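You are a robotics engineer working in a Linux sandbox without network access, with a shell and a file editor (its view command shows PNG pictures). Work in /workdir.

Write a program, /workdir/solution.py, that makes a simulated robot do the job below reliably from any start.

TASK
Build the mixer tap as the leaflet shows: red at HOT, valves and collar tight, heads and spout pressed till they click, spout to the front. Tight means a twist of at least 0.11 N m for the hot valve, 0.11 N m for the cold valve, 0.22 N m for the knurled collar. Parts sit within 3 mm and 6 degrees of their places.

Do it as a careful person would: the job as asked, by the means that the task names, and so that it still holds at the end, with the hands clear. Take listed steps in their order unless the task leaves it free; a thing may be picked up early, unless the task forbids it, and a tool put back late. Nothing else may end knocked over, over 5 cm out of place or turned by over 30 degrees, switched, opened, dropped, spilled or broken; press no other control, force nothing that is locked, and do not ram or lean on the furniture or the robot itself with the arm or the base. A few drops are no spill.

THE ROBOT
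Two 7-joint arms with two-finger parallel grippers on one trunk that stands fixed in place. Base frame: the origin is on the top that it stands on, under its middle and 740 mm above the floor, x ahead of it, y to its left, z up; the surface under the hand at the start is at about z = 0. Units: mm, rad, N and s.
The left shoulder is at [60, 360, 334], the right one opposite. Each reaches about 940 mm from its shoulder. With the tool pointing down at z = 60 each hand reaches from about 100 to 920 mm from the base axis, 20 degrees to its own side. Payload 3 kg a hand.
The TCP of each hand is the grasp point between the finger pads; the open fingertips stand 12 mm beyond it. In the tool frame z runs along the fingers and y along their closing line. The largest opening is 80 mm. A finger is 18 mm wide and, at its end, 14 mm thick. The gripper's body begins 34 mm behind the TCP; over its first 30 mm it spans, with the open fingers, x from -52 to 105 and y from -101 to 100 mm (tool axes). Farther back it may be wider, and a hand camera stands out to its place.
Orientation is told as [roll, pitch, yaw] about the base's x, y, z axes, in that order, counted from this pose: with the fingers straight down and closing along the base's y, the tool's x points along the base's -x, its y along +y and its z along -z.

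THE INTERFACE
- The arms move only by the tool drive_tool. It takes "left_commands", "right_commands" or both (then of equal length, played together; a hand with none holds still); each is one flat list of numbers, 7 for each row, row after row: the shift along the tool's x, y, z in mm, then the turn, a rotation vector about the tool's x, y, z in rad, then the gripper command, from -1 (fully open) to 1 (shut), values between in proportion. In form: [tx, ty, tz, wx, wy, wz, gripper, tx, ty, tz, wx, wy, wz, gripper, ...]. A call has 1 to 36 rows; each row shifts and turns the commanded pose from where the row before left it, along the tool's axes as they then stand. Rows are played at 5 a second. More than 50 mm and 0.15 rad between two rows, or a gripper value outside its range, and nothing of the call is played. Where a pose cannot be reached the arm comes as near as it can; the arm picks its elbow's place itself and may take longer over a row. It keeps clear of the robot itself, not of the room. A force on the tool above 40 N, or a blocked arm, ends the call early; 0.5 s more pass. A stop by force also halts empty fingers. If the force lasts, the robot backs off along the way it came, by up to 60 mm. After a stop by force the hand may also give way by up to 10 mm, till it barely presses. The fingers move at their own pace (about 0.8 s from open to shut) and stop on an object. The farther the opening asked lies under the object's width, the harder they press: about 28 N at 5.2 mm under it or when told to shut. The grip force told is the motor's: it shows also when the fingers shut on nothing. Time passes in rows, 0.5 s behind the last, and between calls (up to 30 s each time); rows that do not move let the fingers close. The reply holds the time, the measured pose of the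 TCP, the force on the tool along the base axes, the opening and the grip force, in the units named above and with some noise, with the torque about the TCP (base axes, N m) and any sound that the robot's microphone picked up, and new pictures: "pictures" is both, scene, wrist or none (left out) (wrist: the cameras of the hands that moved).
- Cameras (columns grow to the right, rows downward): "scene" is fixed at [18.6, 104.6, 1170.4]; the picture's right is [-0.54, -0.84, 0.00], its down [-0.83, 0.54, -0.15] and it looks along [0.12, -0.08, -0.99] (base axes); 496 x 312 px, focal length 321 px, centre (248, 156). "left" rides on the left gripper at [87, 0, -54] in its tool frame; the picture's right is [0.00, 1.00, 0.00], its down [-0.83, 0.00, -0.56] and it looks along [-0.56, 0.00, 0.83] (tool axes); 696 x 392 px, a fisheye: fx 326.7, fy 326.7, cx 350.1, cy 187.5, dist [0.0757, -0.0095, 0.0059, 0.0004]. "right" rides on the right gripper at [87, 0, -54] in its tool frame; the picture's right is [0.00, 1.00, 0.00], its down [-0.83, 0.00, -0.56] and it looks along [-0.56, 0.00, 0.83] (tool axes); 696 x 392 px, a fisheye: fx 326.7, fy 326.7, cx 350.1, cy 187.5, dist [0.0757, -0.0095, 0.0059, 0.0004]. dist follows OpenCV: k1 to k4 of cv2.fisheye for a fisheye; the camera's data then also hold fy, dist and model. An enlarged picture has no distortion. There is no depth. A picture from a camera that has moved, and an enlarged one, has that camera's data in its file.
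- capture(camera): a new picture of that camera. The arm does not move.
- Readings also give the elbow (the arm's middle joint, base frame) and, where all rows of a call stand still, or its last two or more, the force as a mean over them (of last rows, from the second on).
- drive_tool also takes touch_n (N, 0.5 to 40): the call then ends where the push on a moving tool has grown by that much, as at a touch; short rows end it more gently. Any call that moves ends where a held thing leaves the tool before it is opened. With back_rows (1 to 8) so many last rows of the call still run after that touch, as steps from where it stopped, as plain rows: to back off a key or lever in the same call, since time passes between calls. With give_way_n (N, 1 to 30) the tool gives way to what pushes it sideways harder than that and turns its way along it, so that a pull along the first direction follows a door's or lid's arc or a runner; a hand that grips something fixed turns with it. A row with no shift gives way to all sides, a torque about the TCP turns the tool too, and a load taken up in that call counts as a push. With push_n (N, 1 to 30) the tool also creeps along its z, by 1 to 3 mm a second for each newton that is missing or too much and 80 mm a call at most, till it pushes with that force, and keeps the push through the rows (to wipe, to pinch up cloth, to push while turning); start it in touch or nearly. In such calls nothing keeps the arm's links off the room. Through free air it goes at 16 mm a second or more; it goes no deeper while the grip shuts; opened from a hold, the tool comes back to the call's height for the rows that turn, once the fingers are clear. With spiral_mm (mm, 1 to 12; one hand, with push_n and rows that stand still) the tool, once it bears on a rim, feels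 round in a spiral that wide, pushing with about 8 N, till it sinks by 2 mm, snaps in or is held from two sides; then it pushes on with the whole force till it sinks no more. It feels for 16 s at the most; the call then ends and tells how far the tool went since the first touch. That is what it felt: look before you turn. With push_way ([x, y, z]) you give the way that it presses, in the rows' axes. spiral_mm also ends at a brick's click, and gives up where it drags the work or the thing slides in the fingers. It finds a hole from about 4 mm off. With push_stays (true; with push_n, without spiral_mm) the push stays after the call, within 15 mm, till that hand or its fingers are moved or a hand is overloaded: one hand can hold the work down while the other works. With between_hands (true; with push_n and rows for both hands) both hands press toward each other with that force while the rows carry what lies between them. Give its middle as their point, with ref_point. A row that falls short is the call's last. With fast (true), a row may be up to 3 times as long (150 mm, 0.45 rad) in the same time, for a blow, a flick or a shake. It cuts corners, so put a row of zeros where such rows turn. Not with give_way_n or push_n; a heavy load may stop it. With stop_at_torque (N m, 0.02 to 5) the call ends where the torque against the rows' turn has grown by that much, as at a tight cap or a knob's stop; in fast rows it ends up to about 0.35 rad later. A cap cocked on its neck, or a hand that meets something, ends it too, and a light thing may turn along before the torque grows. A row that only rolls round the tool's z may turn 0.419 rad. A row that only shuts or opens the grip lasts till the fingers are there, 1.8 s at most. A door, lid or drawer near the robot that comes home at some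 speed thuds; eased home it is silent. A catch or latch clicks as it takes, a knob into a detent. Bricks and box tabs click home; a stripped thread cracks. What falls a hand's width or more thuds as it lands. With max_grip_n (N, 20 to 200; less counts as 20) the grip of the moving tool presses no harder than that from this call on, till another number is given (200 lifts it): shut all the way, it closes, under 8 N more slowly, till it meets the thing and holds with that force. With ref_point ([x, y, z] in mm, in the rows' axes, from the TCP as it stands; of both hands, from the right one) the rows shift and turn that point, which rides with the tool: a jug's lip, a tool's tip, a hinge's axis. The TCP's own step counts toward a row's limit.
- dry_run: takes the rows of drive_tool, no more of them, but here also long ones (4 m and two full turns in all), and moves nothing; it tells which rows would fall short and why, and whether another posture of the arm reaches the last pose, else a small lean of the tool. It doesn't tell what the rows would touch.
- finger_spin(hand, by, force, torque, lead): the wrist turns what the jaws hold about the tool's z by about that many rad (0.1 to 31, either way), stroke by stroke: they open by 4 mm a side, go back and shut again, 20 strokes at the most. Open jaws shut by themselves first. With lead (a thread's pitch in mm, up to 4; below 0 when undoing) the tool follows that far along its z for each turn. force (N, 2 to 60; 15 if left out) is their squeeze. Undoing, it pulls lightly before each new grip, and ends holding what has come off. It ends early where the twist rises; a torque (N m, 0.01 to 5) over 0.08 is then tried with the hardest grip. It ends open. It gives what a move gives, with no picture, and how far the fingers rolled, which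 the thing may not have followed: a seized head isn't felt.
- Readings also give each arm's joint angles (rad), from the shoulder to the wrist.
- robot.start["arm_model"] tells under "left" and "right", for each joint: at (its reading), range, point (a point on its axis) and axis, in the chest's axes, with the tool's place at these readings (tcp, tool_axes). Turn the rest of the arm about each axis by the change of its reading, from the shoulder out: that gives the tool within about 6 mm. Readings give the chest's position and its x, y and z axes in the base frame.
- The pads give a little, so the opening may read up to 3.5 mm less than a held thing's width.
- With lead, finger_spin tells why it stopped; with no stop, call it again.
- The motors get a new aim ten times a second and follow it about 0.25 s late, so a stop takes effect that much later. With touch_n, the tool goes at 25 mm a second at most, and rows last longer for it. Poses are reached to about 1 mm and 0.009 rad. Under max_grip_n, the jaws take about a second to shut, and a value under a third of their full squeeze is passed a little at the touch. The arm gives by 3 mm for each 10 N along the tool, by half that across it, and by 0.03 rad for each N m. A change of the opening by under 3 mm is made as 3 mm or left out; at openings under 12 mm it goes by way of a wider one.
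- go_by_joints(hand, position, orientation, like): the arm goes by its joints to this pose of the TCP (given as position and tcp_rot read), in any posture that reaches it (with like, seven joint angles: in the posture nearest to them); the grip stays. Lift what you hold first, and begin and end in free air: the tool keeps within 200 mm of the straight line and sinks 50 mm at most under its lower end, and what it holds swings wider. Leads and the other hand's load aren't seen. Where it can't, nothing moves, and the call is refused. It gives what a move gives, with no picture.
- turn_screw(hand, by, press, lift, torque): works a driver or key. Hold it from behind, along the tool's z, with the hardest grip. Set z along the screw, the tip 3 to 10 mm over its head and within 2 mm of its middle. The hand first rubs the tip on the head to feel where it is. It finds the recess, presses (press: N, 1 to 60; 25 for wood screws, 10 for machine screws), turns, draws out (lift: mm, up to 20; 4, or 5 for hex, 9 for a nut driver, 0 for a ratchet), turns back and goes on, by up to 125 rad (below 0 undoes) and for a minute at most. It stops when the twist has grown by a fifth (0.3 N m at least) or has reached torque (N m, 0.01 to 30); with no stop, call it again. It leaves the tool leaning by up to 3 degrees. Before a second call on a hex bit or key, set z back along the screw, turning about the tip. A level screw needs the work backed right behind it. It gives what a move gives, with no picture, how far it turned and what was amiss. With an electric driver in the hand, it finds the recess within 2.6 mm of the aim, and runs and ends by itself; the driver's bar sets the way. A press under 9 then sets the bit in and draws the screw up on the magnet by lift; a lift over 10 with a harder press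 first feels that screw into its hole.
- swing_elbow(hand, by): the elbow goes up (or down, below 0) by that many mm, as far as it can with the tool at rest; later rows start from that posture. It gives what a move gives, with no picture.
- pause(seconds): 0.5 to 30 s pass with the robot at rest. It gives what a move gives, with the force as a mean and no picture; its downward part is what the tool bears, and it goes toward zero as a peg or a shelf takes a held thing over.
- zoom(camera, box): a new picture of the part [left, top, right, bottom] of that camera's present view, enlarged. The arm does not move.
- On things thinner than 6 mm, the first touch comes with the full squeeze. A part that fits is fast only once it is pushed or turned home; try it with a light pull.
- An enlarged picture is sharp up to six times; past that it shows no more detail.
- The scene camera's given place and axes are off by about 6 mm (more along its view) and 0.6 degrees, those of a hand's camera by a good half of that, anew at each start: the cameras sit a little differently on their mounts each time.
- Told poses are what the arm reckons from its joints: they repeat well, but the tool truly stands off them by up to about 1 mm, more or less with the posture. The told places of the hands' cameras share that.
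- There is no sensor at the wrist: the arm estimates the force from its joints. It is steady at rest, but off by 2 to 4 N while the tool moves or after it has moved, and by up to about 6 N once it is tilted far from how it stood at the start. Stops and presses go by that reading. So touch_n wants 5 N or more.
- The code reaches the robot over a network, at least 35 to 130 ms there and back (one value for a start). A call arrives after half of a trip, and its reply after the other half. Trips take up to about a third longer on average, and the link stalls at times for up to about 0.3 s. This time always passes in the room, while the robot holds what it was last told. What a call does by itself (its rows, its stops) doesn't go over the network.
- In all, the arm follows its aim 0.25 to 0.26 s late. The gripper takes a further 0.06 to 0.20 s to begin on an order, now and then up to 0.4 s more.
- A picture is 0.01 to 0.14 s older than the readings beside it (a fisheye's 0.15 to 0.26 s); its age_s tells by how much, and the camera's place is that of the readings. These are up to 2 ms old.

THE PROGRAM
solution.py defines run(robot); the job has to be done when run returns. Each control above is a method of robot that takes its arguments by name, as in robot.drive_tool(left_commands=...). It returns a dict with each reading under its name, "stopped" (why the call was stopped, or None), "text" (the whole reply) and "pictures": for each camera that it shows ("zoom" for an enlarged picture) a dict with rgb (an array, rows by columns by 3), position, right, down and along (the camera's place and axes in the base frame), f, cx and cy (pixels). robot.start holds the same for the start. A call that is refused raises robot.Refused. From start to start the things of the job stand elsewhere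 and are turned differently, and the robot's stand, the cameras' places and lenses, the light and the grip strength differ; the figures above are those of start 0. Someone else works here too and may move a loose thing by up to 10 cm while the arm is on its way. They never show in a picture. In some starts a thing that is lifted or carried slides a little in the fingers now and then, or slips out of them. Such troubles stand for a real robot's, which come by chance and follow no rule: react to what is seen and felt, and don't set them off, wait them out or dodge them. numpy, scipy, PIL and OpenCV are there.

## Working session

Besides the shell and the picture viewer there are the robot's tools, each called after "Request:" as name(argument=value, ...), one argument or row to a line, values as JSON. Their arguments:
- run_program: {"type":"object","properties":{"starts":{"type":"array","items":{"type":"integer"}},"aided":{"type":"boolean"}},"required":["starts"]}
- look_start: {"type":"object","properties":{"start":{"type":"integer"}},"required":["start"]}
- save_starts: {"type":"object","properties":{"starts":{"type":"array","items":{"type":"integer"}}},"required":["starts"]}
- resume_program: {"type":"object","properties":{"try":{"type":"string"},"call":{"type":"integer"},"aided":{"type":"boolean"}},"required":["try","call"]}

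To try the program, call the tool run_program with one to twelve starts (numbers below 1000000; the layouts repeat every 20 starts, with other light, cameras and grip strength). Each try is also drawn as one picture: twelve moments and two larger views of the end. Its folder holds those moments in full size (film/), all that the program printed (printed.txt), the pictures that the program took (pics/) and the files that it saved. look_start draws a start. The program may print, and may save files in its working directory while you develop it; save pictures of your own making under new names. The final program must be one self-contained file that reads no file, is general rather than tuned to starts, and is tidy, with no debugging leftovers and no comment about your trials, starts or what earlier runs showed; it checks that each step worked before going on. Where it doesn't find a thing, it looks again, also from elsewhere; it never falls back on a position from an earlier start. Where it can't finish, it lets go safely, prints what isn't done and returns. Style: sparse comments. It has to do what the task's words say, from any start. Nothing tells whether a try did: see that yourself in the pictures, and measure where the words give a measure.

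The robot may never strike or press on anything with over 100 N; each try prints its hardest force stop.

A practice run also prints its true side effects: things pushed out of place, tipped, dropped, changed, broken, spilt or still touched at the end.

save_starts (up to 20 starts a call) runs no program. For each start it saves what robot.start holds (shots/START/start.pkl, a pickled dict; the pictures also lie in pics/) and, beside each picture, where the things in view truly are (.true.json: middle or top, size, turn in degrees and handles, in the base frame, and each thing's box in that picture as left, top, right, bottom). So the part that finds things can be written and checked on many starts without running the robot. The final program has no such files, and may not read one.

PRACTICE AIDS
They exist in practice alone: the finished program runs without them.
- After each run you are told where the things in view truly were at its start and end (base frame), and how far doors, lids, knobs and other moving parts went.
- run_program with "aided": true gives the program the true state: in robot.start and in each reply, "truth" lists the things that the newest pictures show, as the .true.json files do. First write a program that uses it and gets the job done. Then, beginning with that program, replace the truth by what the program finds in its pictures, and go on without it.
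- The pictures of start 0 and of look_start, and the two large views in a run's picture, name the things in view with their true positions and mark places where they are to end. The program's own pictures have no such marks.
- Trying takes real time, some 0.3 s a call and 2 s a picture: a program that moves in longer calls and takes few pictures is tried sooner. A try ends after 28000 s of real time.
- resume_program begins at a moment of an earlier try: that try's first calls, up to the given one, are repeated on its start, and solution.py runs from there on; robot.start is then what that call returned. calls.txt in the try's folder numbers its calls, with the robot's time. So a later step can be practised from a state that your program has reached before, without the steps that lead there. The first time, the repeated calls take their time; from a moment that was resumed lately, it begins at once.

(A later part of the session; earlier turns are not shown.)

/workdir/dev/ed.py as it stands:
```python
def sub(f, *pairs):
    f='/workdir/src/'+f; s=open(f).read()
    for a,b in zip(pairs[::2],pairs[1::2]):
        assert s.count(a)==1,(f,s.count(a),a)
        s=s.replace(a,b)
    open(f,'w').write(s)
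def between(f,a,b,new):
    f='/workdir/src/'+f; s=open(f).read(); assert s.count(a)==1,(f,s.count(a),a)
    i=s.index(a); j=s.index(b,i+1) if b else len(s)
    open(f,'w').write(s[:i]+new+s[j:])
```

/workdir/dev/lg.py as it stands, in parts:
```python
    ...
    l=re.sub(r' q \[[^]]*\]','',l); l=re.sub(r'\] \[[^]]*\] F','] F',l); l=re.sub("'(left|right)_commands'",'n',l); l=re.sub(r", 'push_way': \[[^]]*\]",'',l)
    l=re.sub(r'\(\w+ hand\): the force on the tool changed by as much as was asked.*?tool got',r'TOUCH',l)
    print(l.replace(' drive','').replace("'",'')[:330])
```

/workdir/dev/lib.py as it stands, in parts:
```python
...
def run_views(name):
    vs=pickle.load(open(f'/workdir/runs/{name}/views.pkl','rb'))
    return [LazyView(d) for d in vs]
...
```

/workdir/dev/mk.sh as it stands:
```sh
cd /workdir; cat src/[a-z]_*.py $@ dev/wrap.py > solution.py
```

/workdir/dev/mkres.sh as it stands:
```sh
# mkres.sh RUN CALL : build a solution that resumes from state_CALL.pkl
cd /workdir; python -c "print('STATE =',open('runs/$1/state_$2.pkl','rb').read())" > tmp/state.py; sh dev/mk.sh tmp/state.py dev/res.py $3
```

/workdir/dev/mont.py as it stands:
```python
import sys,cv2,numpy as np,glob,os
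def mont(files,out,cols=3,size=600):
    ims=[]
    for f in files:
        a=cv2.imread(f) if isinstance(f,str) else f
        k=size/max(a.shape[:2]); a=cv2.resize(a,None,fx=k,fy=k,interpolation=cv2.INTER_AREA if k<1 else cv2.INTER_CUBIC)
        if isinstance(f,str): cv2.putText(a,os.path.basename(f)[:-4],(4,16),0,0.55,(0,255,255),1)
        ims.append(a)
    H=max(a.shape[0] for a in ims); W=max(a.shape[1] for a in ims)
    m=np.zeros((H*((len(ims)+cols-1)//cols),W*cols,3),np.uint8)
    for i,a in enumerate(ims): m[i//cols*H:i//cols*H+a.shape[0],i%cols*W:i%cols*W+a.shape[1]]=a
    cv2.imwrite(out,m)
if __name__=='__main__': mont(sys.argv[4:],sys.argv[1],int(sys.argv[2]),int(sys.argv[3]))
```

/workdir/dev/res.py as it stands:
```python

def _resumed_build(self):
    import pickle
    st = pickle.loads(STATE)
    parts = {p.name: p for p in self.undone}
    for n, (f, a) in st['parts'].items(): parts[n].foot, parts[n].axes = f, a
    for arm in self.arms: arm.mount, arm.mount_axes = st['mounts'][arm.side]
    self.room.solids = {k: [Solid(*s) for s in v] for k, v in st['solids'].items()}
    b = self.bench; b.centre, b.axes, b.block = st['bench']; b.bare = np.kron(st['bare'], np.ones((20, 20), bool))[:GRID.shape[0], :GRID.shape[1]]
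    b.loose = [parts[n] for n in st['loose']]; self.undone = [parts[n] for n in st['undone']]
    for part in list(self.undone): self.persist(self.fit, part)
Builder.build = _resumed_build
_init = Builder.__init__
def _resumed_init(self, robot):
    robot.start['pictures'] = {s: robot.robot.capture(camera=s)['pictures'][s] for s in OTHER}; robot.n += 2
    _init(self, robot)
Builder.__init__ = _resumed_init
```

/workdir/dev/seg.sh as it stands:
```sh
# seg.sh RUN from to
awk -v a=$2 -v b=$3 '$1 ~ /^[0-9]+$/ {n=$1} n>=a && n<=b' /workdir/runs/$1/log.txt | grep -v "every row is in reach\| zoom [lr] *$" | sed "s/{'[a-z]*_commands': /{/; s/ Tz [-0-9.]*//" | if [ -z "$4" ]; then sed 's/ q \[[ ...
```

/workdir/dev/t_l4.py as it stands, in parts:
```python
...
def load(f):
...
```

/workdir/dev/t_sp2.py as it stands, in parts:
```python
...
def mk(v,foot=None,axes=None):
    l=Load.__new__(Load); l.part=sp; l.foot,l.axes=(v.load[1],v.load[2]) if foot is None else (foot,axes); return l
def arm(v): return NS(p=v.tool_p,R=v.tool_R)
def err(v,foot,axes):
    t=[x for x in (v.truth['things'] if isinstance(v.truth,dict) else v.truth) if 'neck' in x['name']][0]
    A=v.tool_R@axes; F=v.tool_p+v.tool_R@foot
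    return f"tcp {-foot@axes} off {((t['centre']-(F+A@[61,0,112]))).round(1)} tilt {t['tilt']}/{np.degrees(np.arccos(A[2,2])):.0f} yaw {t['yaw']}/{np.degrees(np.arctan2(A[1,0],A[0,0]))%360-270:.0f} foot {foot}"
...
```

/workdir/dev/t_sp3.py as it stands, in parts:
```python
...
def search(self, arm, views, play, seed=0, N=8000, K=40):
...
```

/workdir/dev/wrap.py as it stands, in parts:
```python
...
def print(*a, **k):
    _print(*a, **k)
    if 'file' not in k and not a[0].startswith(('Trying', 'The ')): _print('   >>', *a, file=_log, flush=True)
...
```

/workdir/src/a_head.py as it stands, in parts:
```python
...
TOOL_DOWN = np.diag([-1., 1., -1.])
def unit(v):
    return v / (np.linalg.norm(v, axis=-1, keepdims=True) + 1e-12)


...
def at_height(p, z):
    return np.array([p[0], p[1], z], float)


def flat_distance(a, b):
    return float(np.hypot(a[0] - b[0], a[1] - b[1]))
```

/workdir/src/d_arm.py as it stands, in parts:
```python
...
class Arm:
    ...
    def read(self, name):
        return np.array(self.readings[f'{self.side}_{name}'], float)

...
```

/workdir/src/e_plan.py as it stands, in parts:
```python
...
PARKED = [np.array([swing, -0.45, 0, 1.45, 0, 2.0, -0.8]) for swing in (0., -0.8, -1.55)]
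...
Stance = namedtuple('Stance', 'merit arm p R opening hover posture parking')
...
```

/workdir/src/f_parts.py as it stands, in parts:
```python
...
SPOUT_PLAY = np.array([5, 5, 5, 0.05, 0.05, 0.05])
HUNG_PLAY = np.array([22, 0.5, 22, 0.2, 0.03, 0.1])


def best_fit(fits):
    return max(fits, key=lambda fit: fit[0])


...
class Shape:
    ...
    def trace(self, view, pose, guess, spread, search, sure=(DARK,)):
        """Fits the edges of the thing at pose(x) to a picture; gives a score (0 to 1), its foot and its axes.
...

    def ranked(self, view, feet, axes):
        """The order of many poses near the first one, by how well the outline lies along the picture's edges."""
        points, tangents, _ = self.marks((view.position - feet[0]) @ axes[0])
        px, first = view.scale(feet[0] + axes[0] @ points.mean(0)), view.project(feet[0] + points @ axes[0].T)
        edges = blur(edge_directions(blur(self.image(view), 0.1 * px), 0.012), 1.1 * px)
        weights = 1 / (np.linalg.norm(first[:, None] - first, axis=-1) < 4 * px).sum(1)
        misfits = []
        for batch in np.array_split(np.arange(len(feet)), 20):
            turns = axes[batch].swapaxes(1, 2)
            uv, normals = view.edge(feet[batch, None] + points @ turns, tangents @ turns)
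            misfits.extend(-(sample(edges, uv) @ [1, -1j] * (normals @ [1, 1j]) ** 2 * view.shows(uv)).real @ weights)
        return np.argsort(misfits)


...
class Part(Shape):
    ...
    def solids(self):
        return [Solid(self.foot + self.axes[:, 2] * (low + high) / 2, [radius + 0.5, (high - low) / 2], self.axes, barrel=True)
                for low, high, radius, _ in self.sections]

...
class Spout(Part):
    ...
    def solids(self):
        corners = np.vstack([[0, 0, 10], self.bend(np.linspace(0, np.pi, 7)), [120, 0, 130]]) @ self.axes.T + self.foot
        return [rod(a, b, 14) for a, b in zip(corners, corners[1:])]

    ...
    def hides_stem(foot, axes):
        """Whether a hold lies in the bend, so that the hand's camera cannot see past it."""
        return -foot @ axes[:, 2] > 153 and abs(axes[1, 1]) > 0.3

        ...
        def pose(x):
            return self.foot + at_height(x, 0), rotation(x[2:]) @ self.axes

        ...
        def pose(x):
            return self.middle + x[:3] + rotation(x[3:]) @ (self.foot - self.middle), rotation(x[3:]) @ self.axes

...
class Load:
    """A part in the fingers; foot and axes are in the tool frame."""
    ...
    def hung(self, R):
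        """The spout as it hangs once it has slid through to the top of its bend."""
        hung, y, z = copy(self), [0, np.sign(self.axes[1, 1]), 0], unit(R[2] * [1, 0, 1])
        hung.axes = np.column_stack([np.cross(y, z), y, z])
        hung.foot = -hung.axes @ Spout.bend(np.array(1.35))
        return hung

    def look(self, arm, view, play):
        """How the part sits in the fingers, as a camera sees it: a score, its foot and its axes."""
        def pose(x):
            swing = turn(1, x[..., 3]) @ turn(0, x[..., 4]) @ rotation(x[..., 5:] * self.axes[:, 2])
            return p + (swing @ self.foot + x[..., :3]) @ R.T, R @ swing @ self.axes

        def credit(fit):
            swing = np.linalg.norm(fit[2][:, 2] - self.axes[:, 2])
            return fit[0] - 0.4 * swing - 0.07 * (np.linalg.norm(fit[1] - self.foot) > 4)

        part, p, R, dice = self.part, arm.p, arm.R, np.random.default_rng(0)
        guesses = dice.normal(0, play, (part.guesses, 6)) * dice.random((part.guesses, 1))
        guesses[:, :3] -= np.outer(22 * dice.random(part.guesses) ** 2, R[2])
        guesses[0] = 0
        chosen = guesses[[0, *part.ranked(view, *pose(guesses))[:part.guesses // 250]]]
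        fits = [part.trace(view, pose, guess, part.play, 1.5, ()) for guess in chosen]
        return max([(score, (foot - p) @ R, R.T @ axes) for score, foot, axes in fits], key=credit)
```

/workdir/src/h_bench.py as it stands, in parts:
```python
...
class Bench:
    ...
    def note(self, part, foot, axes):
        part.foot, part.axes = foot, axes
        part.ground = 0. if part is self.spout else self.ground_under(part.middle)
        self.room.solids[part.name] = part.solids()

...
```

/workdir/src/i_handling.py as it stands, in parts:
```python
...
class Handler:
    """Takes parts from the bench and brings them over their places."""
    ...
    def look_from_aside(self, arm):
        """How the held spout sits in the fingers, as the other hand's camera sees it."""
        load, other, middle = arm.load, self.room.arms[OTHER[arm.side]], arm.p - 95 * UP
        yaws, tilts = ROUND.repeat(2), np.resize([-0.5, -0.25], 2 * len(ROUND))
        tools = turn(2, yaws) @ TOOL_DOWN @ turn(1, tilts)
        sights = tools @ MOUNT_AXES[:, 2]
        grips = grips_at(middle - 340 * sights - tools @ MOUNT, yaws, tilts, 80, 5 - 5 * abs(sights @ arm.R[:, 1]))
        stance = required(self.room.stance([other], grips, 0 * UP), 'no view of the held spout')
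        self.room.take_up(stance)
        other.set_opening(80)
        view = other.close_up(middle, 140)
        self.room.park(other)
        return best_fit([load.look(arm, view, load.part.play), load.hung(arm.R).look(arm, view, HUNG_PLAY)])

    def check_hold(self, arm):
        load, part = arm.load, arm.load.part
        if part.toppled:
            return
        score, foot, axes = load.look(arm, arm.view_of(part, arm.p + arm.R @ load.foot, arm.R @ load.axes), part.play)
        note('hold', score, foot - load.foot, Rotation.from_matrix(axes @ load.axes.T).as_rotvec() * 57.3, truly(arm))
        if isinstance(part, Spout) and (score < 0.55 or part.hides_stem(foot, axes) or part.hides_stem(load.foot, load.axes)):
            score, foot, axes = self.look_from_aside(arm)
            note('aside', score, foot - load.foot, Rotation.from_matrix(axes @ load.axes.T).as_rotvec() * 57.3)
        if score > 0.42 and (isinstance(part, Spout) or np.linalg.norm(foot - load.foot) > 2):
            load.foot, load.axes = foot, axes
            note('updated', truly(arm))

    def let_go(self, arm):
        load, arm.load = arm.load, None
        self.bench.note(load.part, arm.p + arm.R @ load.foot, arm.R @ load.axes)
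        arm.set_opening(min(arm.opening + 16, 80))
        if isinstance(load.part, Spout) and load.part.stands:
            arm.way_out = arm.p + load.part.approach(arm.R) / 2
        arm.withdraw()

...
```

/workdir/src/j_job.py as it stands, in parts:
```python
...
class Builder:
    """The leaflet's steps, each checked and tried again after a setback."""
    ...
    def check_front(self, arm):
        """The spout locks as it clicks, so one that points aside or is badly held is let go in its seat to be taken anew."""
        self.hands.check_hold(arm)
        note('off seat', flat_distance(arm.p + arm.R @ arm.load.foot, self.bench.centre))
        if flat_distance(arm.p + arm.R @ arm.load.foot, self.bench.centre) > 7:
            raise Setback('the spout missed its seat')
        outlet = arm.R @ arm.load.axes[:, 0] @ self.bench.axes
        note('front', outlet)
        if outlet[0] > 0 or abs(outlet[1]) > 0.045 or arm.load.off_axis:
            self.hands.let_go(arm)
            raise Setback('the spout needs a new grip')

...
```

View /workdir/tmp/a.png

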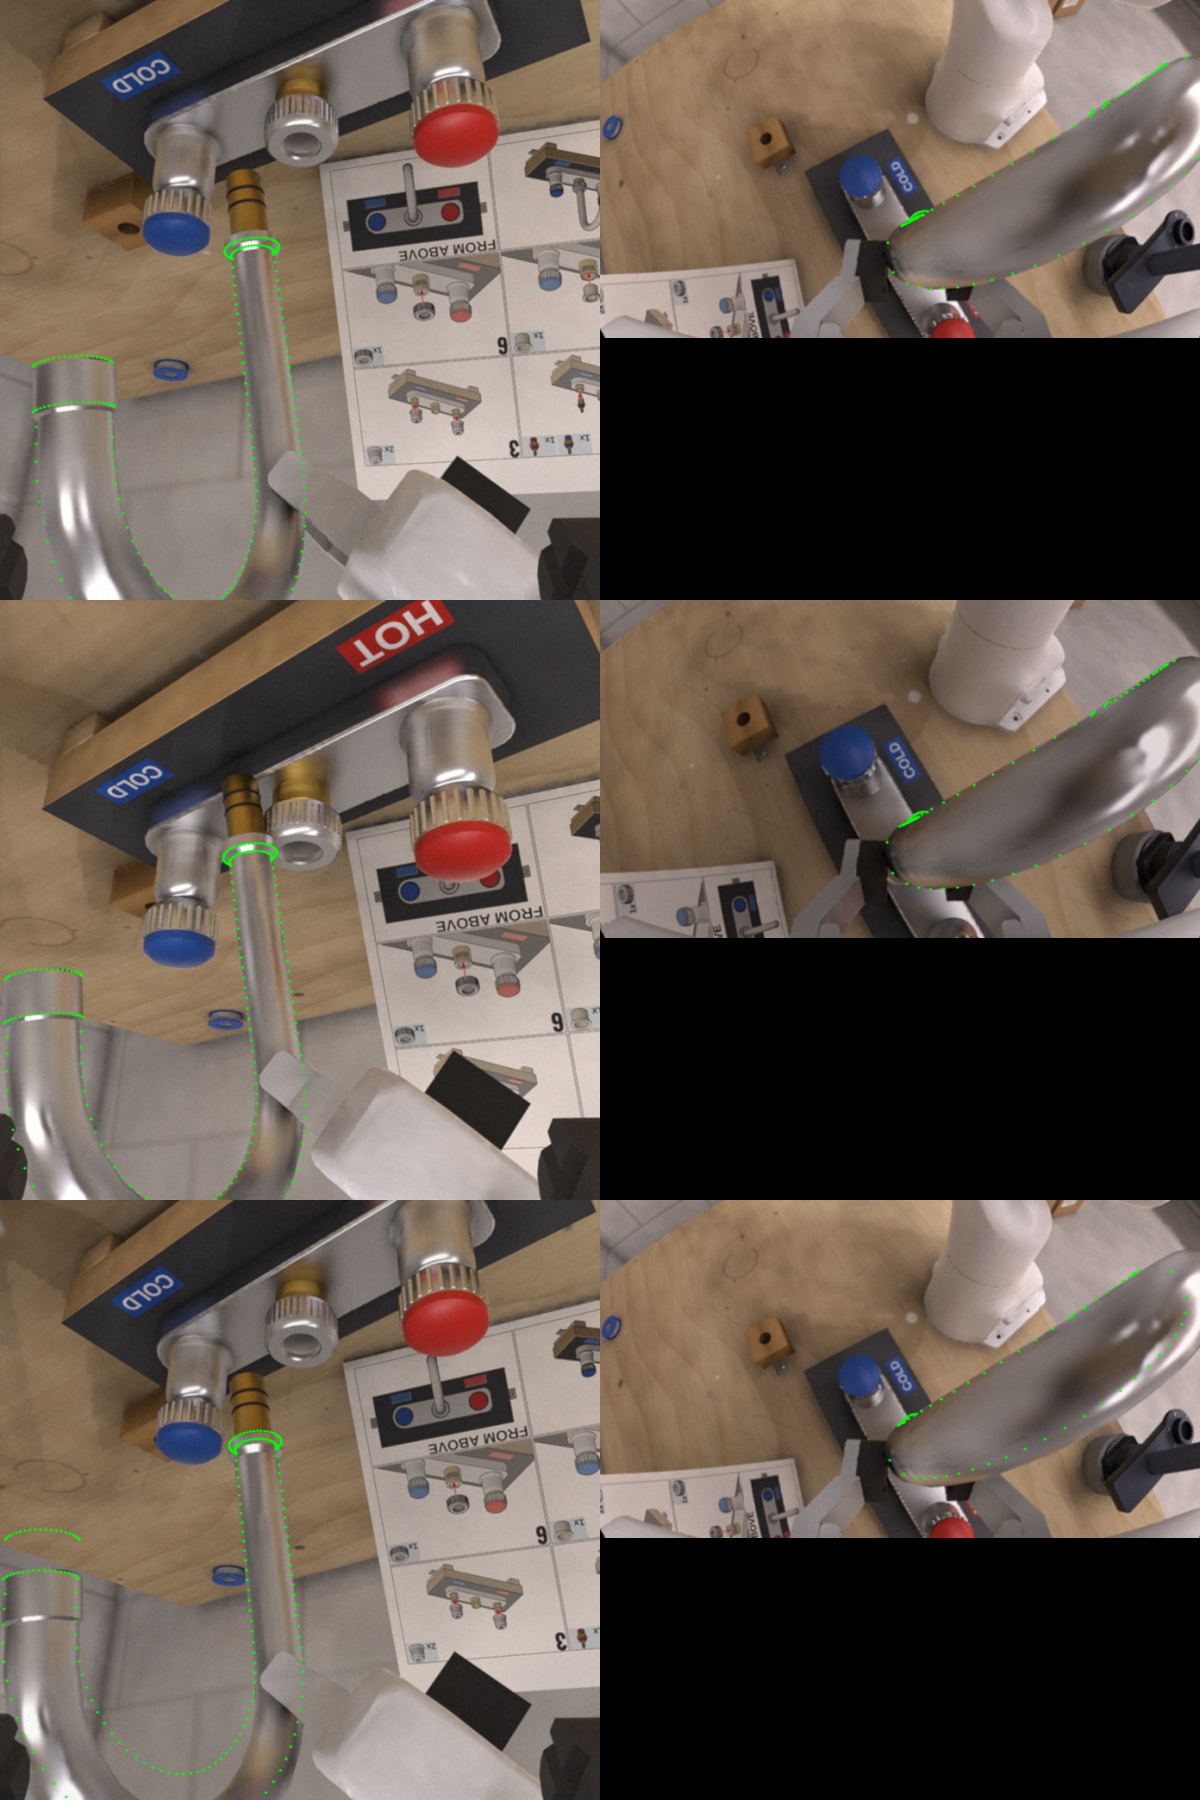

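```bash
cd /workdir/dev; python - <<'E'
from ed import *
sub('f_parts.py','def ranked(self, view, feet, axes):','def ranked(self, view, feet, axes, smear):',
 '0.012), 1.1 * px)','0.012), smear * px)',
 'HUNG_PLAY = np.array([22, 0.5, 22, 0.2, 0.03, 0.1])\n','''SLID_PLAY = np.array([6, 1.5, 6, 0.18, 0.12, 0.2])
HUNG_PLAY = np.array([22, 0.5, 22, 0.2, 0.03, 0.1])
NARROWING = (3, 0.35), (2, 0.2), (1.4, 0.1), (1, 0.05), (0.7, 0)
''',
 '''    def look(self, arm, view, play):
        """How the part sits in the fingers, as a camera sees it: a score, its foot and its axes."""
''','''    def look(self, arm, view, play, rounds=((1.1, 0),)):
        """How the part sits in the fingers, as a camera sees it: a score, its foot and its axes.

        Each round ranks the guesses on edges smeared by so many mm, then scatters new ones around the best by a share of the play.
        """
''',
 '''        chosen = guesses[[0, *part.ranked(view, *pose(guesses))[:part.guesses // 250]]]
        fits = [part.trace(view, pose, guess, part.play, 1.5, ()) for guess in chosen]
''','''        for smear, share in rounds:
            best = guesses[part.ranked(view, *pose(guesses), smear)[:part.guesses // 250]]
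            guesses = np.vstack([best, dice.choice(best, part.guesses) + dice.normal(0, share * play, (part.guesses, 6))])
        fits = [part.trace(view, pose, guess, part.play, 1.5, ()) for guess in (np.zeros(6), *best)]
''')
sub('i_handling.py','best_fit([load.look(arm, view, load.part.play), load.hung(arm.R).look(arm, view, HUNG_PLAY)])',
 'best_fit([load.look(arm, view, SLID_PLAY, NARROWING), load.hung(arm.R).look(arm, view, HUNG_PLAY, NARROWING)])',
 '''        if isinstance(part, Spout) and (score < 0.55 or part.hides_stem''','''        shift = np.linalg.norm(foot - load.foot)
        doubtful = score < (0.72 if shift > 6 else 0.55)
        if isinstance(part, Spout) and (doubtful or part.hides_stem''',
 '(isinstance(part, Spout) or np.linalg.norm(foot - load.foot) > 2)','(isinstance(part, Spout) or shift > 2)')
sub('j_job.py','abs(outlet[1]) > 0.045 or arm.load.off_axis:','abs(outlet[1]) > 0.045 or load.off_axis or load.part.hides_stem(load.foot, load.axes):',
 '''        self.hands.check_hold(arm)
        note('off seat', flat_distance(arm.p + arm.R @ arm.load.foot, self.bench.centre))
        if flat_distance(arm.p + arm.R @ arm.load.foot, self.bench.centre) > 7:''','''        load = arm.load
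        self.hands.check_hold(arm)
        note('off seat', flat_distance(arm.p + arm.R @ load.foot, self.bench.centre))
        if flat_distance(arm.p + arm.R @ load.foot, self.bench.centre) > 7:''',
 'outlet = arm.R @ arm.load.axes[:, 0]','outlet = arm.R @ load.axes[:, 0]')
E
grep -n "ranked(" ../src/*.py | cut -c1-140
cat > t_sp4.py <<'E'
from t_sp2 import *
for name in sys.argv[1:]:
    al=run_views(name); own=None; first=None
    for v in al:
        if v.load and v.load[0]=='spout':
            own=v; first=first or v
        if 'look_from_aside' in v.who:
            for tagn,l in (('first',mk(first)),('cur',mk(own)))[:2 if first is not own else 1]:
                t=time.time(); r=[l.look(arm(own),v,SLID_PLAY,NARROWING),l.hung(own.tool_R).look(arm(own),v,HUNG_PLAY,NARROWING)]
                s,f,ax=best_fit(r); print(name[-5:],v.call,tagn,[round(float(x[0]),2) for x in r],err(own,f,ax),round(time.time()-t),flush=True)
E
export OMP_NUM_THREADS=1 OPENBLAS_NUM_THREADS=1; (timeout 500 python t_sp4.py 061_start118 > ../tmp/o1 2>&1 &  timeout 500 python t_sp4.py 046_start36 049_start67 > ../tmp/o2 2>&1; wait); cat ../tmp/o1 ../tmp/o2 | cut -c1-170
```

```text
../src/f_parts.py:93:    def ranked(self, view, feet, axes, smear):
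../src/f_parts.py:506:            best = guesses[part.ranked(view, *pose(guesses), smear)[:part.guesses // 250]]
rt118 37 first [0.76, 0.38] tcp [ -2.26  -8.22 164.93] off [1.  0.9 1.3] tilt 11/11 yaw -91.0/-92 foot [-107.29   16.71  124.44] 17
rt118 37 cur [0.76, 0.38] tcp [ -2.15  -8.29 164.99] off [0.9 1.1 1.4] tilt 11/11 yaw -91.0/-92 foot [-107.29   16.56  124.54] 18
rt118 56 first [0.76, 0.4] tcp [ -2.61  -8.52 165.41] off [1.9 1.1 1.6] tilt 11/11 yaw -91.0/-92 foot [-107.56   17.22  124.8 ] 16
rt118 56 cur [0.75, 0.4] tcp [ -2.55  -8.57 165.43] off [1.9 1.1 1.6] tilt 11/11 yaw -91.0/-92 foot [-107.61   17.18  124.79] 15
rt118 73 first [0.46, 0.35] tcp [ -8.64  -4.07 165.5 ] off [ 3.8 -2.3  8.3] tilt 10/8 yaw -91.0/-92 foot [-109.9     9.26  123.77] 18
rt118 73 cur [0.69, 0.35] tcp [ -2.08  -9.13 164.69] off [0.7 1.4 2.6] tilt 10/10 yaw -91.0/-91 foot [-109.75   17.25  121.94] 18
rt118 94 first [0.79, 0.38] tcp [ -2.59  -8.94 164.13] off [1.7 0.8 1.4] tilt 11/11 yaw -91.0/-91 foot [-108.64   17.83  122.09] 15
rt118 94 cur [0.79, 0.38] tcp [ -2.59  -8.98 164.13] off [1.7 0.8 1.4] tilt 11/11 yaw -91.0/-91 foot [-108.67   17.85  122.06] 15
rt118 112 first [0.73, 0.42] tcp [ -2.96  -8.72 163.39] off [ 2.1 -0.3  2.3] tilt 7/7 yaw -89.0/-89 foot [-106.05   18.26  123.29] 16
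rt118 112 cur [0.73, 0.42] tcp [ -2.9   -8.78 163.4 ] off [ 2.  -0.3  2.3] tilt 7/7 yaw -89.0/-89 foot [-106.11   18.23  123.26] 16
rt118 133 first [0.71, 0.4] tcp [ -2.8   -8.74 164.74] off [1.2 1.7 2.8] tilt 11/11 yaw -90.0/-90 foot [-106.1    15.24  125.44] 16
rt118 133 cur [0.73, 0.4] tcp [ -2.24  -9.19 165.07] off [0.7 2.5 3.1] tilt 11/11 yaw -90.0/-89 foot [-106.33   14.6   125.77] 16
rt118 149 first [0.79, 0.41] tcp [ -2.96  -8.89 163.73] off [1.2 0.9 1.8] tilt 11/11 yaw -90.0/-90 foot [-105.02   15.54  125.  ] 17
rt118 149 cur [0.79, 0.41] tcp [ -2.85  -8.93 163.81] off [1.1 1.  1.8] tilt 11/11 yaw -90.0/-90 foot [-105.05   15.47  125.08] 16
rt118 167 first [0.58, 0.38] tcp [ -6.77  -6.57 164.23] off [ 3.3 -9.3  8. ] tilt 11/10 yaw -90.0/-99 foot [-104.75    9.91  126.46] 18
rt118 167 cur [0.74, 0.38] tcp [ -3.02  -9.09 163.41] off [1.6 1.7 2.5] tilt 11/11 yaw -90.0/-90 foot [-104.52   16.05  124.95] 15
rt118 184 first [0.78, 0.42] tcp [ -3.44  -8.76 163.26] off [ 1.4 -0.   1.7] tilt 11/11 yaw -90.0/-90 foot [-105.01   16.65  124.25] 17
rt118 184 cur [0.5, 0.42] tcp [ -2.49  -8.67 166.72] off [ 3.1 -5.5  2.9] tilt 11/12 yaw -90.0/-94 foot [-107.29   24.21  125.61] 16
rt118 202 first [0.74, 0.54] tcp [ -3.13 -10.15 164.72] off [ 1.9 -0.2  2.5] tilt 9/10 yaw -89.0/-89 foot [-113.41   16.81  118.75] 15
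rt118 202 cur [0.75, 0.54] tcp [ -3.08 -10.18 164.77] off [ 1.8 -0.1  2.5] tilt 9/10 yaw -89.0/-89 foot [-113.34   16.7   118.9 ] 17
rt118 224 first [0.7, 0.42] tcp [ -4.62 -10.44 163.76] off [1.8 0.5 1.6] tilt 13/12 yaw -89.0/-91 foot [-99.53  15.74 129.59] 17
rt118 224 cur [0.54, 0.42] tcp [ -4.79  -9.98 165.92] off [ 1.1 -9.8  8.3] tilt 13/11 yaw -89.0/-101 foot [-100.49    8.4   132.22] 18
rt118 240 first [0.77, 0.39] tcp [ -3.84  -9.73 164.21] off [1.4 0.3 1.7] tilt 12/12 yaw -90.0/-91 foot [-100.69   15.67  129.19] 15
rt118 240 cur [0.75, 0.39] tcp [ -3.31 -10.05 164.54] off [0.9 0.9 2.1] tilt 12/12 yaw -90.0/-90 foot [-100.8    15.02  129.62] 17
rt118 258 first [0.74, 0.4] tcp [ -5.41 -10.22 162.48] off [ 2.8 -0.4  1.6] tilt 18/18 yaw -90.0/-93 foot [-84.38  20.66 137.8 ] 18
rt118 258 cur [0.57, 0.4] tcp [-10.91  -6.48 163.86] off [5.4 0.1 8. ] tilt 18/17 yaw -90.0/-92 foot [-85.3   11.18 140.04] 18
rt118 276 first [0.77, 0.41] tcp [ -3.77 -10.59 162.94] off [1.6 0.5 2.1] tilt 17/18 yaw -90.0/-93 foot [-85.28  18.57 138.05] 17
rt118 276 cur [0.77, 0.41] tcp [ -3.85 -10.55 162.92] off [1.7 0.5 2. ] tilt 17/18 yaw -90.0/-93 foot [-85.2   18.63 138.06] 17
rt118 294 first [0.0, 0.01] tcp [ 47.52  -0.13 211.7 ] off [-72.6 -17.1  81. ] tilt 32/2 yaw -83.0/-27 foot [-171.58    1.65  132.79] 17
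rt118 294 cur [0.0, 0.01] tcp [ 47.52  -0.13 211.7 ] off [-72.6 -17.1  81. ] tilt 32/2 yaw -83.0/-27 foot [-171.58    1.65  132.79] 16
art36 24 first [0.01, 0.81] tcp [ 56.41   0.67 215.66] off [1.3 1.5 1.9] tilt 7/7 yaw -31.0/-31 foot [-170.98   -3.81  142.98] 17
art36 35 first [0.0, 0.76] tcp [ 57.91  -0.54 218.54] off [2.2 0.3 1.7] tilt 4/4 yaw -90.0/-90 foot [-164.71   -5.74  154.76] 18
art36 35 cur [0.76, 0.76] tcp [ 57.9   -1.4  218.63] off [2.2 0.5 1.8] tilt 4/4 yaw -90.0/-90 foot [-164.79   -5.4   154.82] 15
art36 49 first [0.0, 0.62] tcp [ 58.01  -0.73 218.4 ] off [ 2.  -3.8  1.5] tilt 0/2 yaw -90.0/-88 foot [-165.15    3.02  154.22] 17
art36 49 cur [0.71, 0.62] tcp [ 56.97  -3.21 219.14] off [2.6 0.7 2.3] tilt 0/1 yaw -90.0/-90 foot [-165.22   -5.84  154.74] 17
art67 883 first [0.74, 0.01] tcp [  0.74   9.2  146.35] off [-1.1  2.6 -0.1] tilt 91/91 yaw 171.0/-11 foot [-141.85    1.43   37.15] 17
```

```bash
cd /workdir; sh dev/mkres.sh 060_start118 875
```

```text
(no output)
```

Request:
resume_program(
  try="060_start118",
  call=875,
  aided=true,
)

```text
start 118: the program ran to its end; ended at 1374 s after 38 calls; force stops 0; side effects: none; picture: runs/062_start118/film.png
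truly, at the start (base frame, mm): valve shroud middle [200.0, -1.0, 22.0], turned -100.0 degrees; valve shroud middle [69.0, 141.0, 22.0], turned -74.0 degrees; spout bush middle [378.0, 151.0, 13.0], turned 1.0 degrees; hot valve middle [232.0, 161.0, 11.0], turned -95.0 degrees; hot tap head middle [326.0, -527.0, 16.0], turned -71.0 degrees; cold valve middle [315.0, 63.0, 33.0], turned -90.0 degrees; cold tap head middle [249.0, -539.0, 16.0], turned -105.0 degrees; knurled collar middle [200.0, -450.0, 10.0], turned -61.0 degrees; swan neck spout middle [317.0, -450.0, 115.0], turned -90.0 degrees; leaflet middle [570.0, -207.0, 133.0], turned -104.0 degrees
truly, at the end (base frame, mm): valve shroud middle [275.0, -111.0, 104.0], turned -116.0 degrees; valve shroud middle [276.0, -289.0, 104.0], turned 75.0 degrees; spout bush middle [275.0, -200.0, 102.0], turned -18.0 degrees; hot tap head middle [275.0, -110.0, 143.0], turned -69.0 degrees; cold tap head middle [275.0, -290.0, 143.0], turned -30.0 degrees; knurled collar middle [275.0, -200.0, 109.0], turned 77.0 degrees; swan neck spout middle [216.0, -200.0, 195.0], turned -90.0 degrees
```

```bash
cd /workdir; grep -v -E "jump<|rest<|enlarged<|settle<|in_reach|picture<|set_opening<look|close_up" runs/062_start118/log.txt | sed -e 's/ q \[[^]]*\]//' -e "s/{'[a-z]*_commands'/{/" -e 's/ drive / /' -e 's/; the commanded pose.*//' -e 's/stopped in row/stop/' -e 's/the force on the tool//' -e "s/'push_way': \[[^]]*\]//" | cut -c1-190 | head -60
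```

```text
   # ===== spout -0.21
3 set_opening<come_over<take r  1307.7 [391.8, -359.7, 738.7] [-0.105, -0.098, 0.808] F [-2.2, 0.8, -1.2] Tz -0.16 w 43.8
   # look spout 0.9 [ 379.63 -450.37    3.  ] [ 0.13 -4.44  0.  ] [-1.   -0.   -0.03] [-0.03  0.01  1.  ]
   # look spout 0.9 [ 379.75 -450.27    3.  ] [0.12 0.1  0.  ] [-1.    0.   -0.03] [-0.03  0.    1.  ]
10 line<reach<descend r  1317.7 [419.5, -353.0, 195.4] [-0.044, 0.681, 1.021] F [-2.2, 0.8, 1.0] Tz -0.17 w 43.8
12 line<descend<take r {: 24, 'touch_n': 10} 1323.1 [374.1, -448.7, 150.0] [-0.031, 0.688, 1.03] F [-1.6, 1.1, 0.8] Tz -0.06 w 43.8
15 set_opening<take<fetch r  1325.9 [374.8, -449.7, 149.3] [-0.04, 0.688, 1.026] F [-0.9, 0.7, 1.4] Tz -0.16 w 22.0
16 line<ease_out<lift r  1326.7 [376.0, -450.0, 149.4] [-0.03, 0.691, 1.033] F [-4.2, 2.4, 1.4] Tz -0.11 w 22.0
17 line<ease_out<lift r {: 20, 'touch_n': 18, 'give_way_n': 2} 1331.2 [375.3, -451.6, 188.7] [-0.019, 0.661, 1.003] F [-2.3, 0.0, -2.0] Tz -0.3 w 22.0
18 line<reach<lift r {: 6, 'touch_n': 20} 1333.0 [375.6, -452.0, 209.4] [-0.011, 0.66, 1.007] F [-2.9, 0.9, -0.9] Tz -0.2 w 22.0
19 line<withdraw<take r  1336.3 [419.4, -352.0, 208.3] [-0.012, 0.66, 1.009] F [-2.9, -0.7, -1.0] Tz -0.05 w 22.0
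   # hold 0.84 [ 0.33 -0.59  0.07] [ 0.38 -0.12  0.16] TRUE off [ 0.1 -2.2 -2.2] tilt 2 vs 2
   # updated TRUE off [-0.2 -2.3 -2.8] tilt 2 vs 3
   # hold 0.66 [ 0.3   0.13 -0.01] [-0.27  0.08 -0.04] TRUE off [ 0.1 -1.3 -2.4] tilt 0 vs 0
   # updated TRUE off [-0.2 -1.1 -2. ] tilt 0 vs 0
26 line<reach<descend r  1350.6 [275.8, -199.1, 312.8] [0.005, 0.702, 1.061] F [-2.9, 0.3, -1.6] Tz -0.03 w 22.0
28 line<descend<lower r {: 9, 'touch_n': 10} 1353.0 [275.2, -200.4, 270.7] [0.005, 0.704, 1.061] F [-2.0, 1.1, -0.6] Tz -0.09 w 22.0
30 line<lower<insert r {: 24, 'touch_n': 6} 1359.1 [274.8, -200.7, 228.6] [0.002, 0.702, 1.05] F [-3.2, 0.6, 2.3] Tz 0.08 w 22.0 stop 24 (right hand):  changed by as much as was asked
   # short [-0.6  -1.37  1.57]
   # hold 0.7 [-0.32  0.59  0.42] [-0.24  0.03 -0.18] TRUE off [-0.6 -1.6 -2.5] tilt 0 vs 0
   # updated TRUE off [-0.4 -1.6 -2.7] tilt 0 vs 0
   # off seat 1.43
   # front [-1.    0.01  0.  ]
33 push_down<insert<_resumed_build r {: 10, 'push_n': 30, , 'give_way_n': 3} 1366.7 [274.9, -199.7, 227.3] [0.002, 0.703, 1.05] F [-4.1, -0.7, 26.8] Tz -0.03 w 22.0 heard: snap
34 set_opening<let_go<insert r  1368.7 [274.9, -199.8, 227.2] [0.001, 0.705, 1.051] F [-2.9, 0.9, 1.7] Tz 0.16 w 38.1
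35 line<withdraw<let_go r  1370.8 [300.9, -153.7, 241.9] [0.001, 0.705, 1.051] F [-2.9, 0.6, 1.5] Tz -0.25 w 38.1
   # DONE spout [ 274.23 -200.15   80.75] ([216.0, -200.0, 195.0], -90.0, 0, [82.0, 308.0])
   # cpu 14.48
```

```bash
cd /workdir; sed -n '874,877p;897,902p' runs/061_start118/calls.txt; python - <<'E'
import re,glob,numpy as np
from scipy.spatial.transform import Rotation as Ro
out=[]
for f in sorted(glob.glob('runs/0[4-6][0-9]_*/log.txt')):
    if int(f[5:8])<45: continue
    L=open(f).read().split('\n')
    for i,l in enumerate(L):
        if 'line<ease_out' in l and 'give_way' in l and 'set_opening<take' in L[i-2]:
            g=lambda s:[np.array(x.split(','),float) for x in re.findall(r' \[([-\d., ]+)\]',s)[:2]]
            (p0,r0),(p1,r1)=g(L[i-1]),g(l)
            a=(Ro.from_euler('xyz',r1)*Ro.from_euler('xyz',r0).inv()).as_rotvec()
            h=next((x for x in L[i:i+25] if '# hold' in x),'')
            m=re.search(r'TRUE off \[([^\]]*)\]',h)
            out.append((np.linalg.norm(a),f[5:17],a.round(2),(p1-p0)[:2].round(1),np.linalg.norm(np.array(m[1].split(),float)).round() if m else None))
out.sort(key=lambda x:-x[0]); print(len(out),np.percentile([o[0] for o in out],[10,50,90]))
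for o in out[:9]: print(*o[1:])
E
```

```text
874 1305.2 s zoom
875 1306.3 s drive_tool
876 1306.4 s capture
877 1306.5 s capture
897 1335.5 s drive_tool
898 1337.3 s drive_tool
899 1340.6 s drive_tool
900 1341.8 s pause
901 1341.9 s capture
902 1348.8 s go_by_joints
76 [0.01786734 0.0376223  0.10623956]
048_start60/ [-0.   -0.18 -0.04] [-12.    2.3] 4.0
060_start121 [ 0.12 -0.1  -0.05] [-5.4 -3.6] 4.0
057_start81/ [-0.03 -0.14 -0.  ] [-11.8   1.3] 3.0
047_start60/ [-0.02 -0.14  0.01] [-7.7  3.1] 3.0
045_start33/ [ 0.06 -0.1  -0.01] [-8.4 -4.1] 3.0
058_start84/ [ 0.03 -0.11 -0.01] [-5.6 -3.5] 3.0
050_start77/ [ 0.04 -0.1   0.01] [-5.7 -0.6] 4.0
045_start37/ [-0.04 -0.1   0.  ] [-5.2  2. ] 3.0
045_start42/ [-0.   -0.11 -0.  ] [-3.8 -1.2] 1.0
```

```bash
cd /workdir; cat > dev/held.py <<'E'

def _held_build(self):
    persist = self.persist
    def first(step, part):
        arm = self.room.arms['right']
        arm.asked_opening = 0
        arm.load = Load(part, np.array([375.5, -449.4, 148.7]), Rotation.from_euler('xyz', [-0.045, 0.694, 1.016]).as_matrix() @ TOOL_DOWN)
        arm.load.foot, arm.load.axes = np.array(%s), np.array(%s)
        arm.load.width = arm.opening
        self.room.solids.pop('spout')
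        arm.load.origin = Stance(0, arm, arm.p + [-45, -98, -60], arm.R, 44, arm.p, arm.q, PARKED[0])
        self.hands.check_hold(arm)
        persist(step, part)
        self.persist = persist
    self.persist = first
    _resumed_build(self)
Builder.build = _held_build
E
cd dev; python - <<'E'
from lib import *
v=[v for v in run_views('061_start118') if v.call==26][0]
s=open('held.py').read()%(v.load[1].tolist(),v.load[2].tolist()); open('held.py','w').write(s)
E
cd ..; sh dev/mkres.sh 060_start118 875 dev/held.py
```

```text
(no output)
```

Request:
resume_program(
  try="061_start118",
  call=899,
  aided=true,
)

```text
start 118: the program ran to its end; ended at 1383 s after 22 calls; force stops 0; side effects: none; picture: runs/063_start118/film.png
truly, at the start (base frame, mm): valve shroud middle [200.0, -1.0, 22.0], turned -100.0 degrees; valve shroud middle [69.0, 141.0, 22.0], turned -74.0 degrees; spout bush middle [378.0, 151.0, 13.0], turned 1.0 degrees; hot valve middle [232.0, 161.0, 11.0], turned -95.0 degrees; hot tap head middle [326.0, -527.0, 16.0], turned -71.0 degrees; cold valve middle [315.0, 63.0, 33.0], turned -90.0 degrees; cold tap head middle [249.0, -539.0, 16.0], turned -105.0 degrees; knurled collar middle [200.0, -450.0, 10.0], turned -61.0 degrees; swan neck spout middle [317.0, -450.0, 115.0], turned -90.0 degrees; leaflet middle [570.0, -207.0, 133.0], turned -104.0 degrees
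truly, at the end (base frame, mm): valve shroud middle [275.0, -111.0, 104.0], turned -116.0 degrees; valve shroud middle [276.0, -289.0, 104.0], turned 75.0 degrees; hot tap head middle [275.0, -110.0, 143.0], turned -69.0 degrees; cold tap head middle [275.0, -290.0, 143.0], turned -30.0 degrees; knurled collar middle [275.0, -200.0, 109.0], turned 77.0 degrees; swan neck spout middle [216.0, -200.0, 195.0], turned -90.0 degrees
```

```bash
cd /workdir; cat > dev/brief.sh <<'E'
grep -v -E "jump<|rest<|enlarged<|settle<|in_reach|picture<|set_opening<look|close_up" /workdir/runs/$1/log.txt | sed -e 's/ q \[[^]]*\]//' -e "s/{'[a-z]*_commands'/{/" -e 's/ drive / /' -e 's/; the commanded pose.*//' -e 's/stopped in row/stop/' -e 's/the force on the tool//' -e "s/'push_way': \[[^]]*\]//" | cut -c1-${W:-190}
E
sh dev/brief.sh 063_start118 | head -60
```

```text
   # hold 0.85 [ 0.06 -0.41 -0.49] [ 0.06 -0.2   0.3 ] TRUE off [ 0.2 -1.4 -2.3] tilt 4 vs 4
   # updated TRUE off [ 0.2 -1.5 -2.2] tilt 4 vs 4
   # hold 0.73 [ 0.15  0.11 -0.06] [-0.16  0.04 -0.04] TRUE off [ 0.1 -1.9 -2.7] tilt 0 vs 0
   # updated TRUE off [-0.  -1.8 -2.4] tilt 0 vs 0
8 line<reach<descend r  1356.5 [275.0, -199.3, 312.0] [0.002, 0.708, 1.051] F [-0.7, 0.1, -1.5] Tz -0.21 w 22.0
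10 line<descend<lower r {: 9, 'touch_n': 10} 1358.9 [274.4, -199.3, 270.5] [0.009, 0.716, 1.056] F [-2.2, 1.2, -1.1] Tz -0.04 w 22.0
14 line<lower<insert r {: 24, 'touch_n': 6} 1366.4 [275.4, -199.0, 228.0] [0.004, 0.714, 1.053] F [-2.8, 0.8, 1.5] Tz -0.04 w 22.0 stop 23 (right hand):  changed by as much as was asked
   # short [0.02 0.31 1.67]
   # hold 0.73 [-0.01  0.24  0.51] [-0.11  0.14 -0.07] TRUE off [ 0.2 -1.8 -1.4] tilt 0 vs 0
   # updated TRUE off [ 0.3 -1.8 -1.6] tilt 0 vs 0
   # off seat 0.82
   # front [-1.    0.    0.01]
17 push_down<insert<first r {: 10, 'push_n': 30, , 'give_way_n': 3} 1374.7 [275.2, -199.4, 226.6] [0.002, 0.714, 1.053] F [-2.2, 2.0, 26.2] Tz -0.08 w 22.0 heard: snap
18 set_opening<let_go<insert r  1377.1 [275.2, -199.5, 226.5] [0.004, 0.719, 1.052] F [-3.3, 1.4, 1.4] Tz 0.02 w 37.8
19 line<withdraw<let_go r  1379.2 [299.9, -153.0, 240.2] [-0.009, 0.721, 1.045] F [-0.6, 0.5, -0.8] Tz -0.33 w 37.8
   # DONE spout [ 274.32 -200.63   80.88] ([216.0, -200.0, 195.0], -90.0, 0, [82.0, 308.0])
   # cpu 15.46
```

```bash
cd /workdir; cat > dev/slid.py <<'E'

_come_over = Handler.come_over
_slid = []
def _slid_over(self, part, stance):
    p, R = _come_over(self, part, stance)
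    if isinstance(part, Spout) and not _slid:
        _slid.append(1)
        back = -unit(at_height(R[:, 2], 0))
        off = 8.5 * back + part.axes @ [0.8, 0, 18]
        part.foot = part.foot + off
        return p + off, R
    return p, R
Handler.come_over = _slid_over
E
sh dev/mkres.sh 060_start118 875 dev/slid.py
```

```text
(no output)
```

Request:
resume_program(
  try="060_start118",
  call=875,
  aided=true,
)

```text
start 118: the program ran to its end; ended at 1545 s after 101 calls; force stops 0; side effects: none; picture: runs/064_start118/film.png
truly, at the start (base frame, mm): valve shroud middle [200.0, -1.0, 22.0], turned -100.0 degrees; valve shroud middle [69.0, 141.0, 22.0], turned -74.0 degrees; spout bush middle [378.0, 151.0, 13.0], turned 1.0 degrees; hot valve middle [232.0, 161.0, 11.0], turned -95.0 degrees; hot tap head middle [326.0, -527.0, 16.0], turned -71.0 degrees; cold valve middle [315.0, 63.0, 33.0], turned -90.0 degrees; cold tap head middle [249.0, -539.0, 16.0], turned -105.0 degrees; knurled collar middle [200.0, -450.0, 10.0], turned -61.0 degrees; swan neck spout middle [317.0, -450.0, 115.0], turned -90.0 degrees; leaflet middle [570.0, -207.0, 133.0], turned -104.0 degrees
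truly, at the end (base frame, mm): valve shroud middle [275.0, -111.0, 104.0], turned -116.0 degrees; valve shroud middle [276.0, -289.0, 104.0], turned 75.0 degrees; spout bush middle [275.0, -200.0, 102.0], turned -18.0 degrees; hot tap head middle [275.0, -110.0, 143.0], turned -69.0 degrees; cold tap head middle [275.0, -290.0, 143.0], turned -30.0 degrees; knurled collar middle [275.0, -200.0, 109.0], turned 77.0 degrees; swan neck spout middle [216.0, -200.0, 195.0], turned -90.0 degrees
Trying again: the spout needs a new grip.
```

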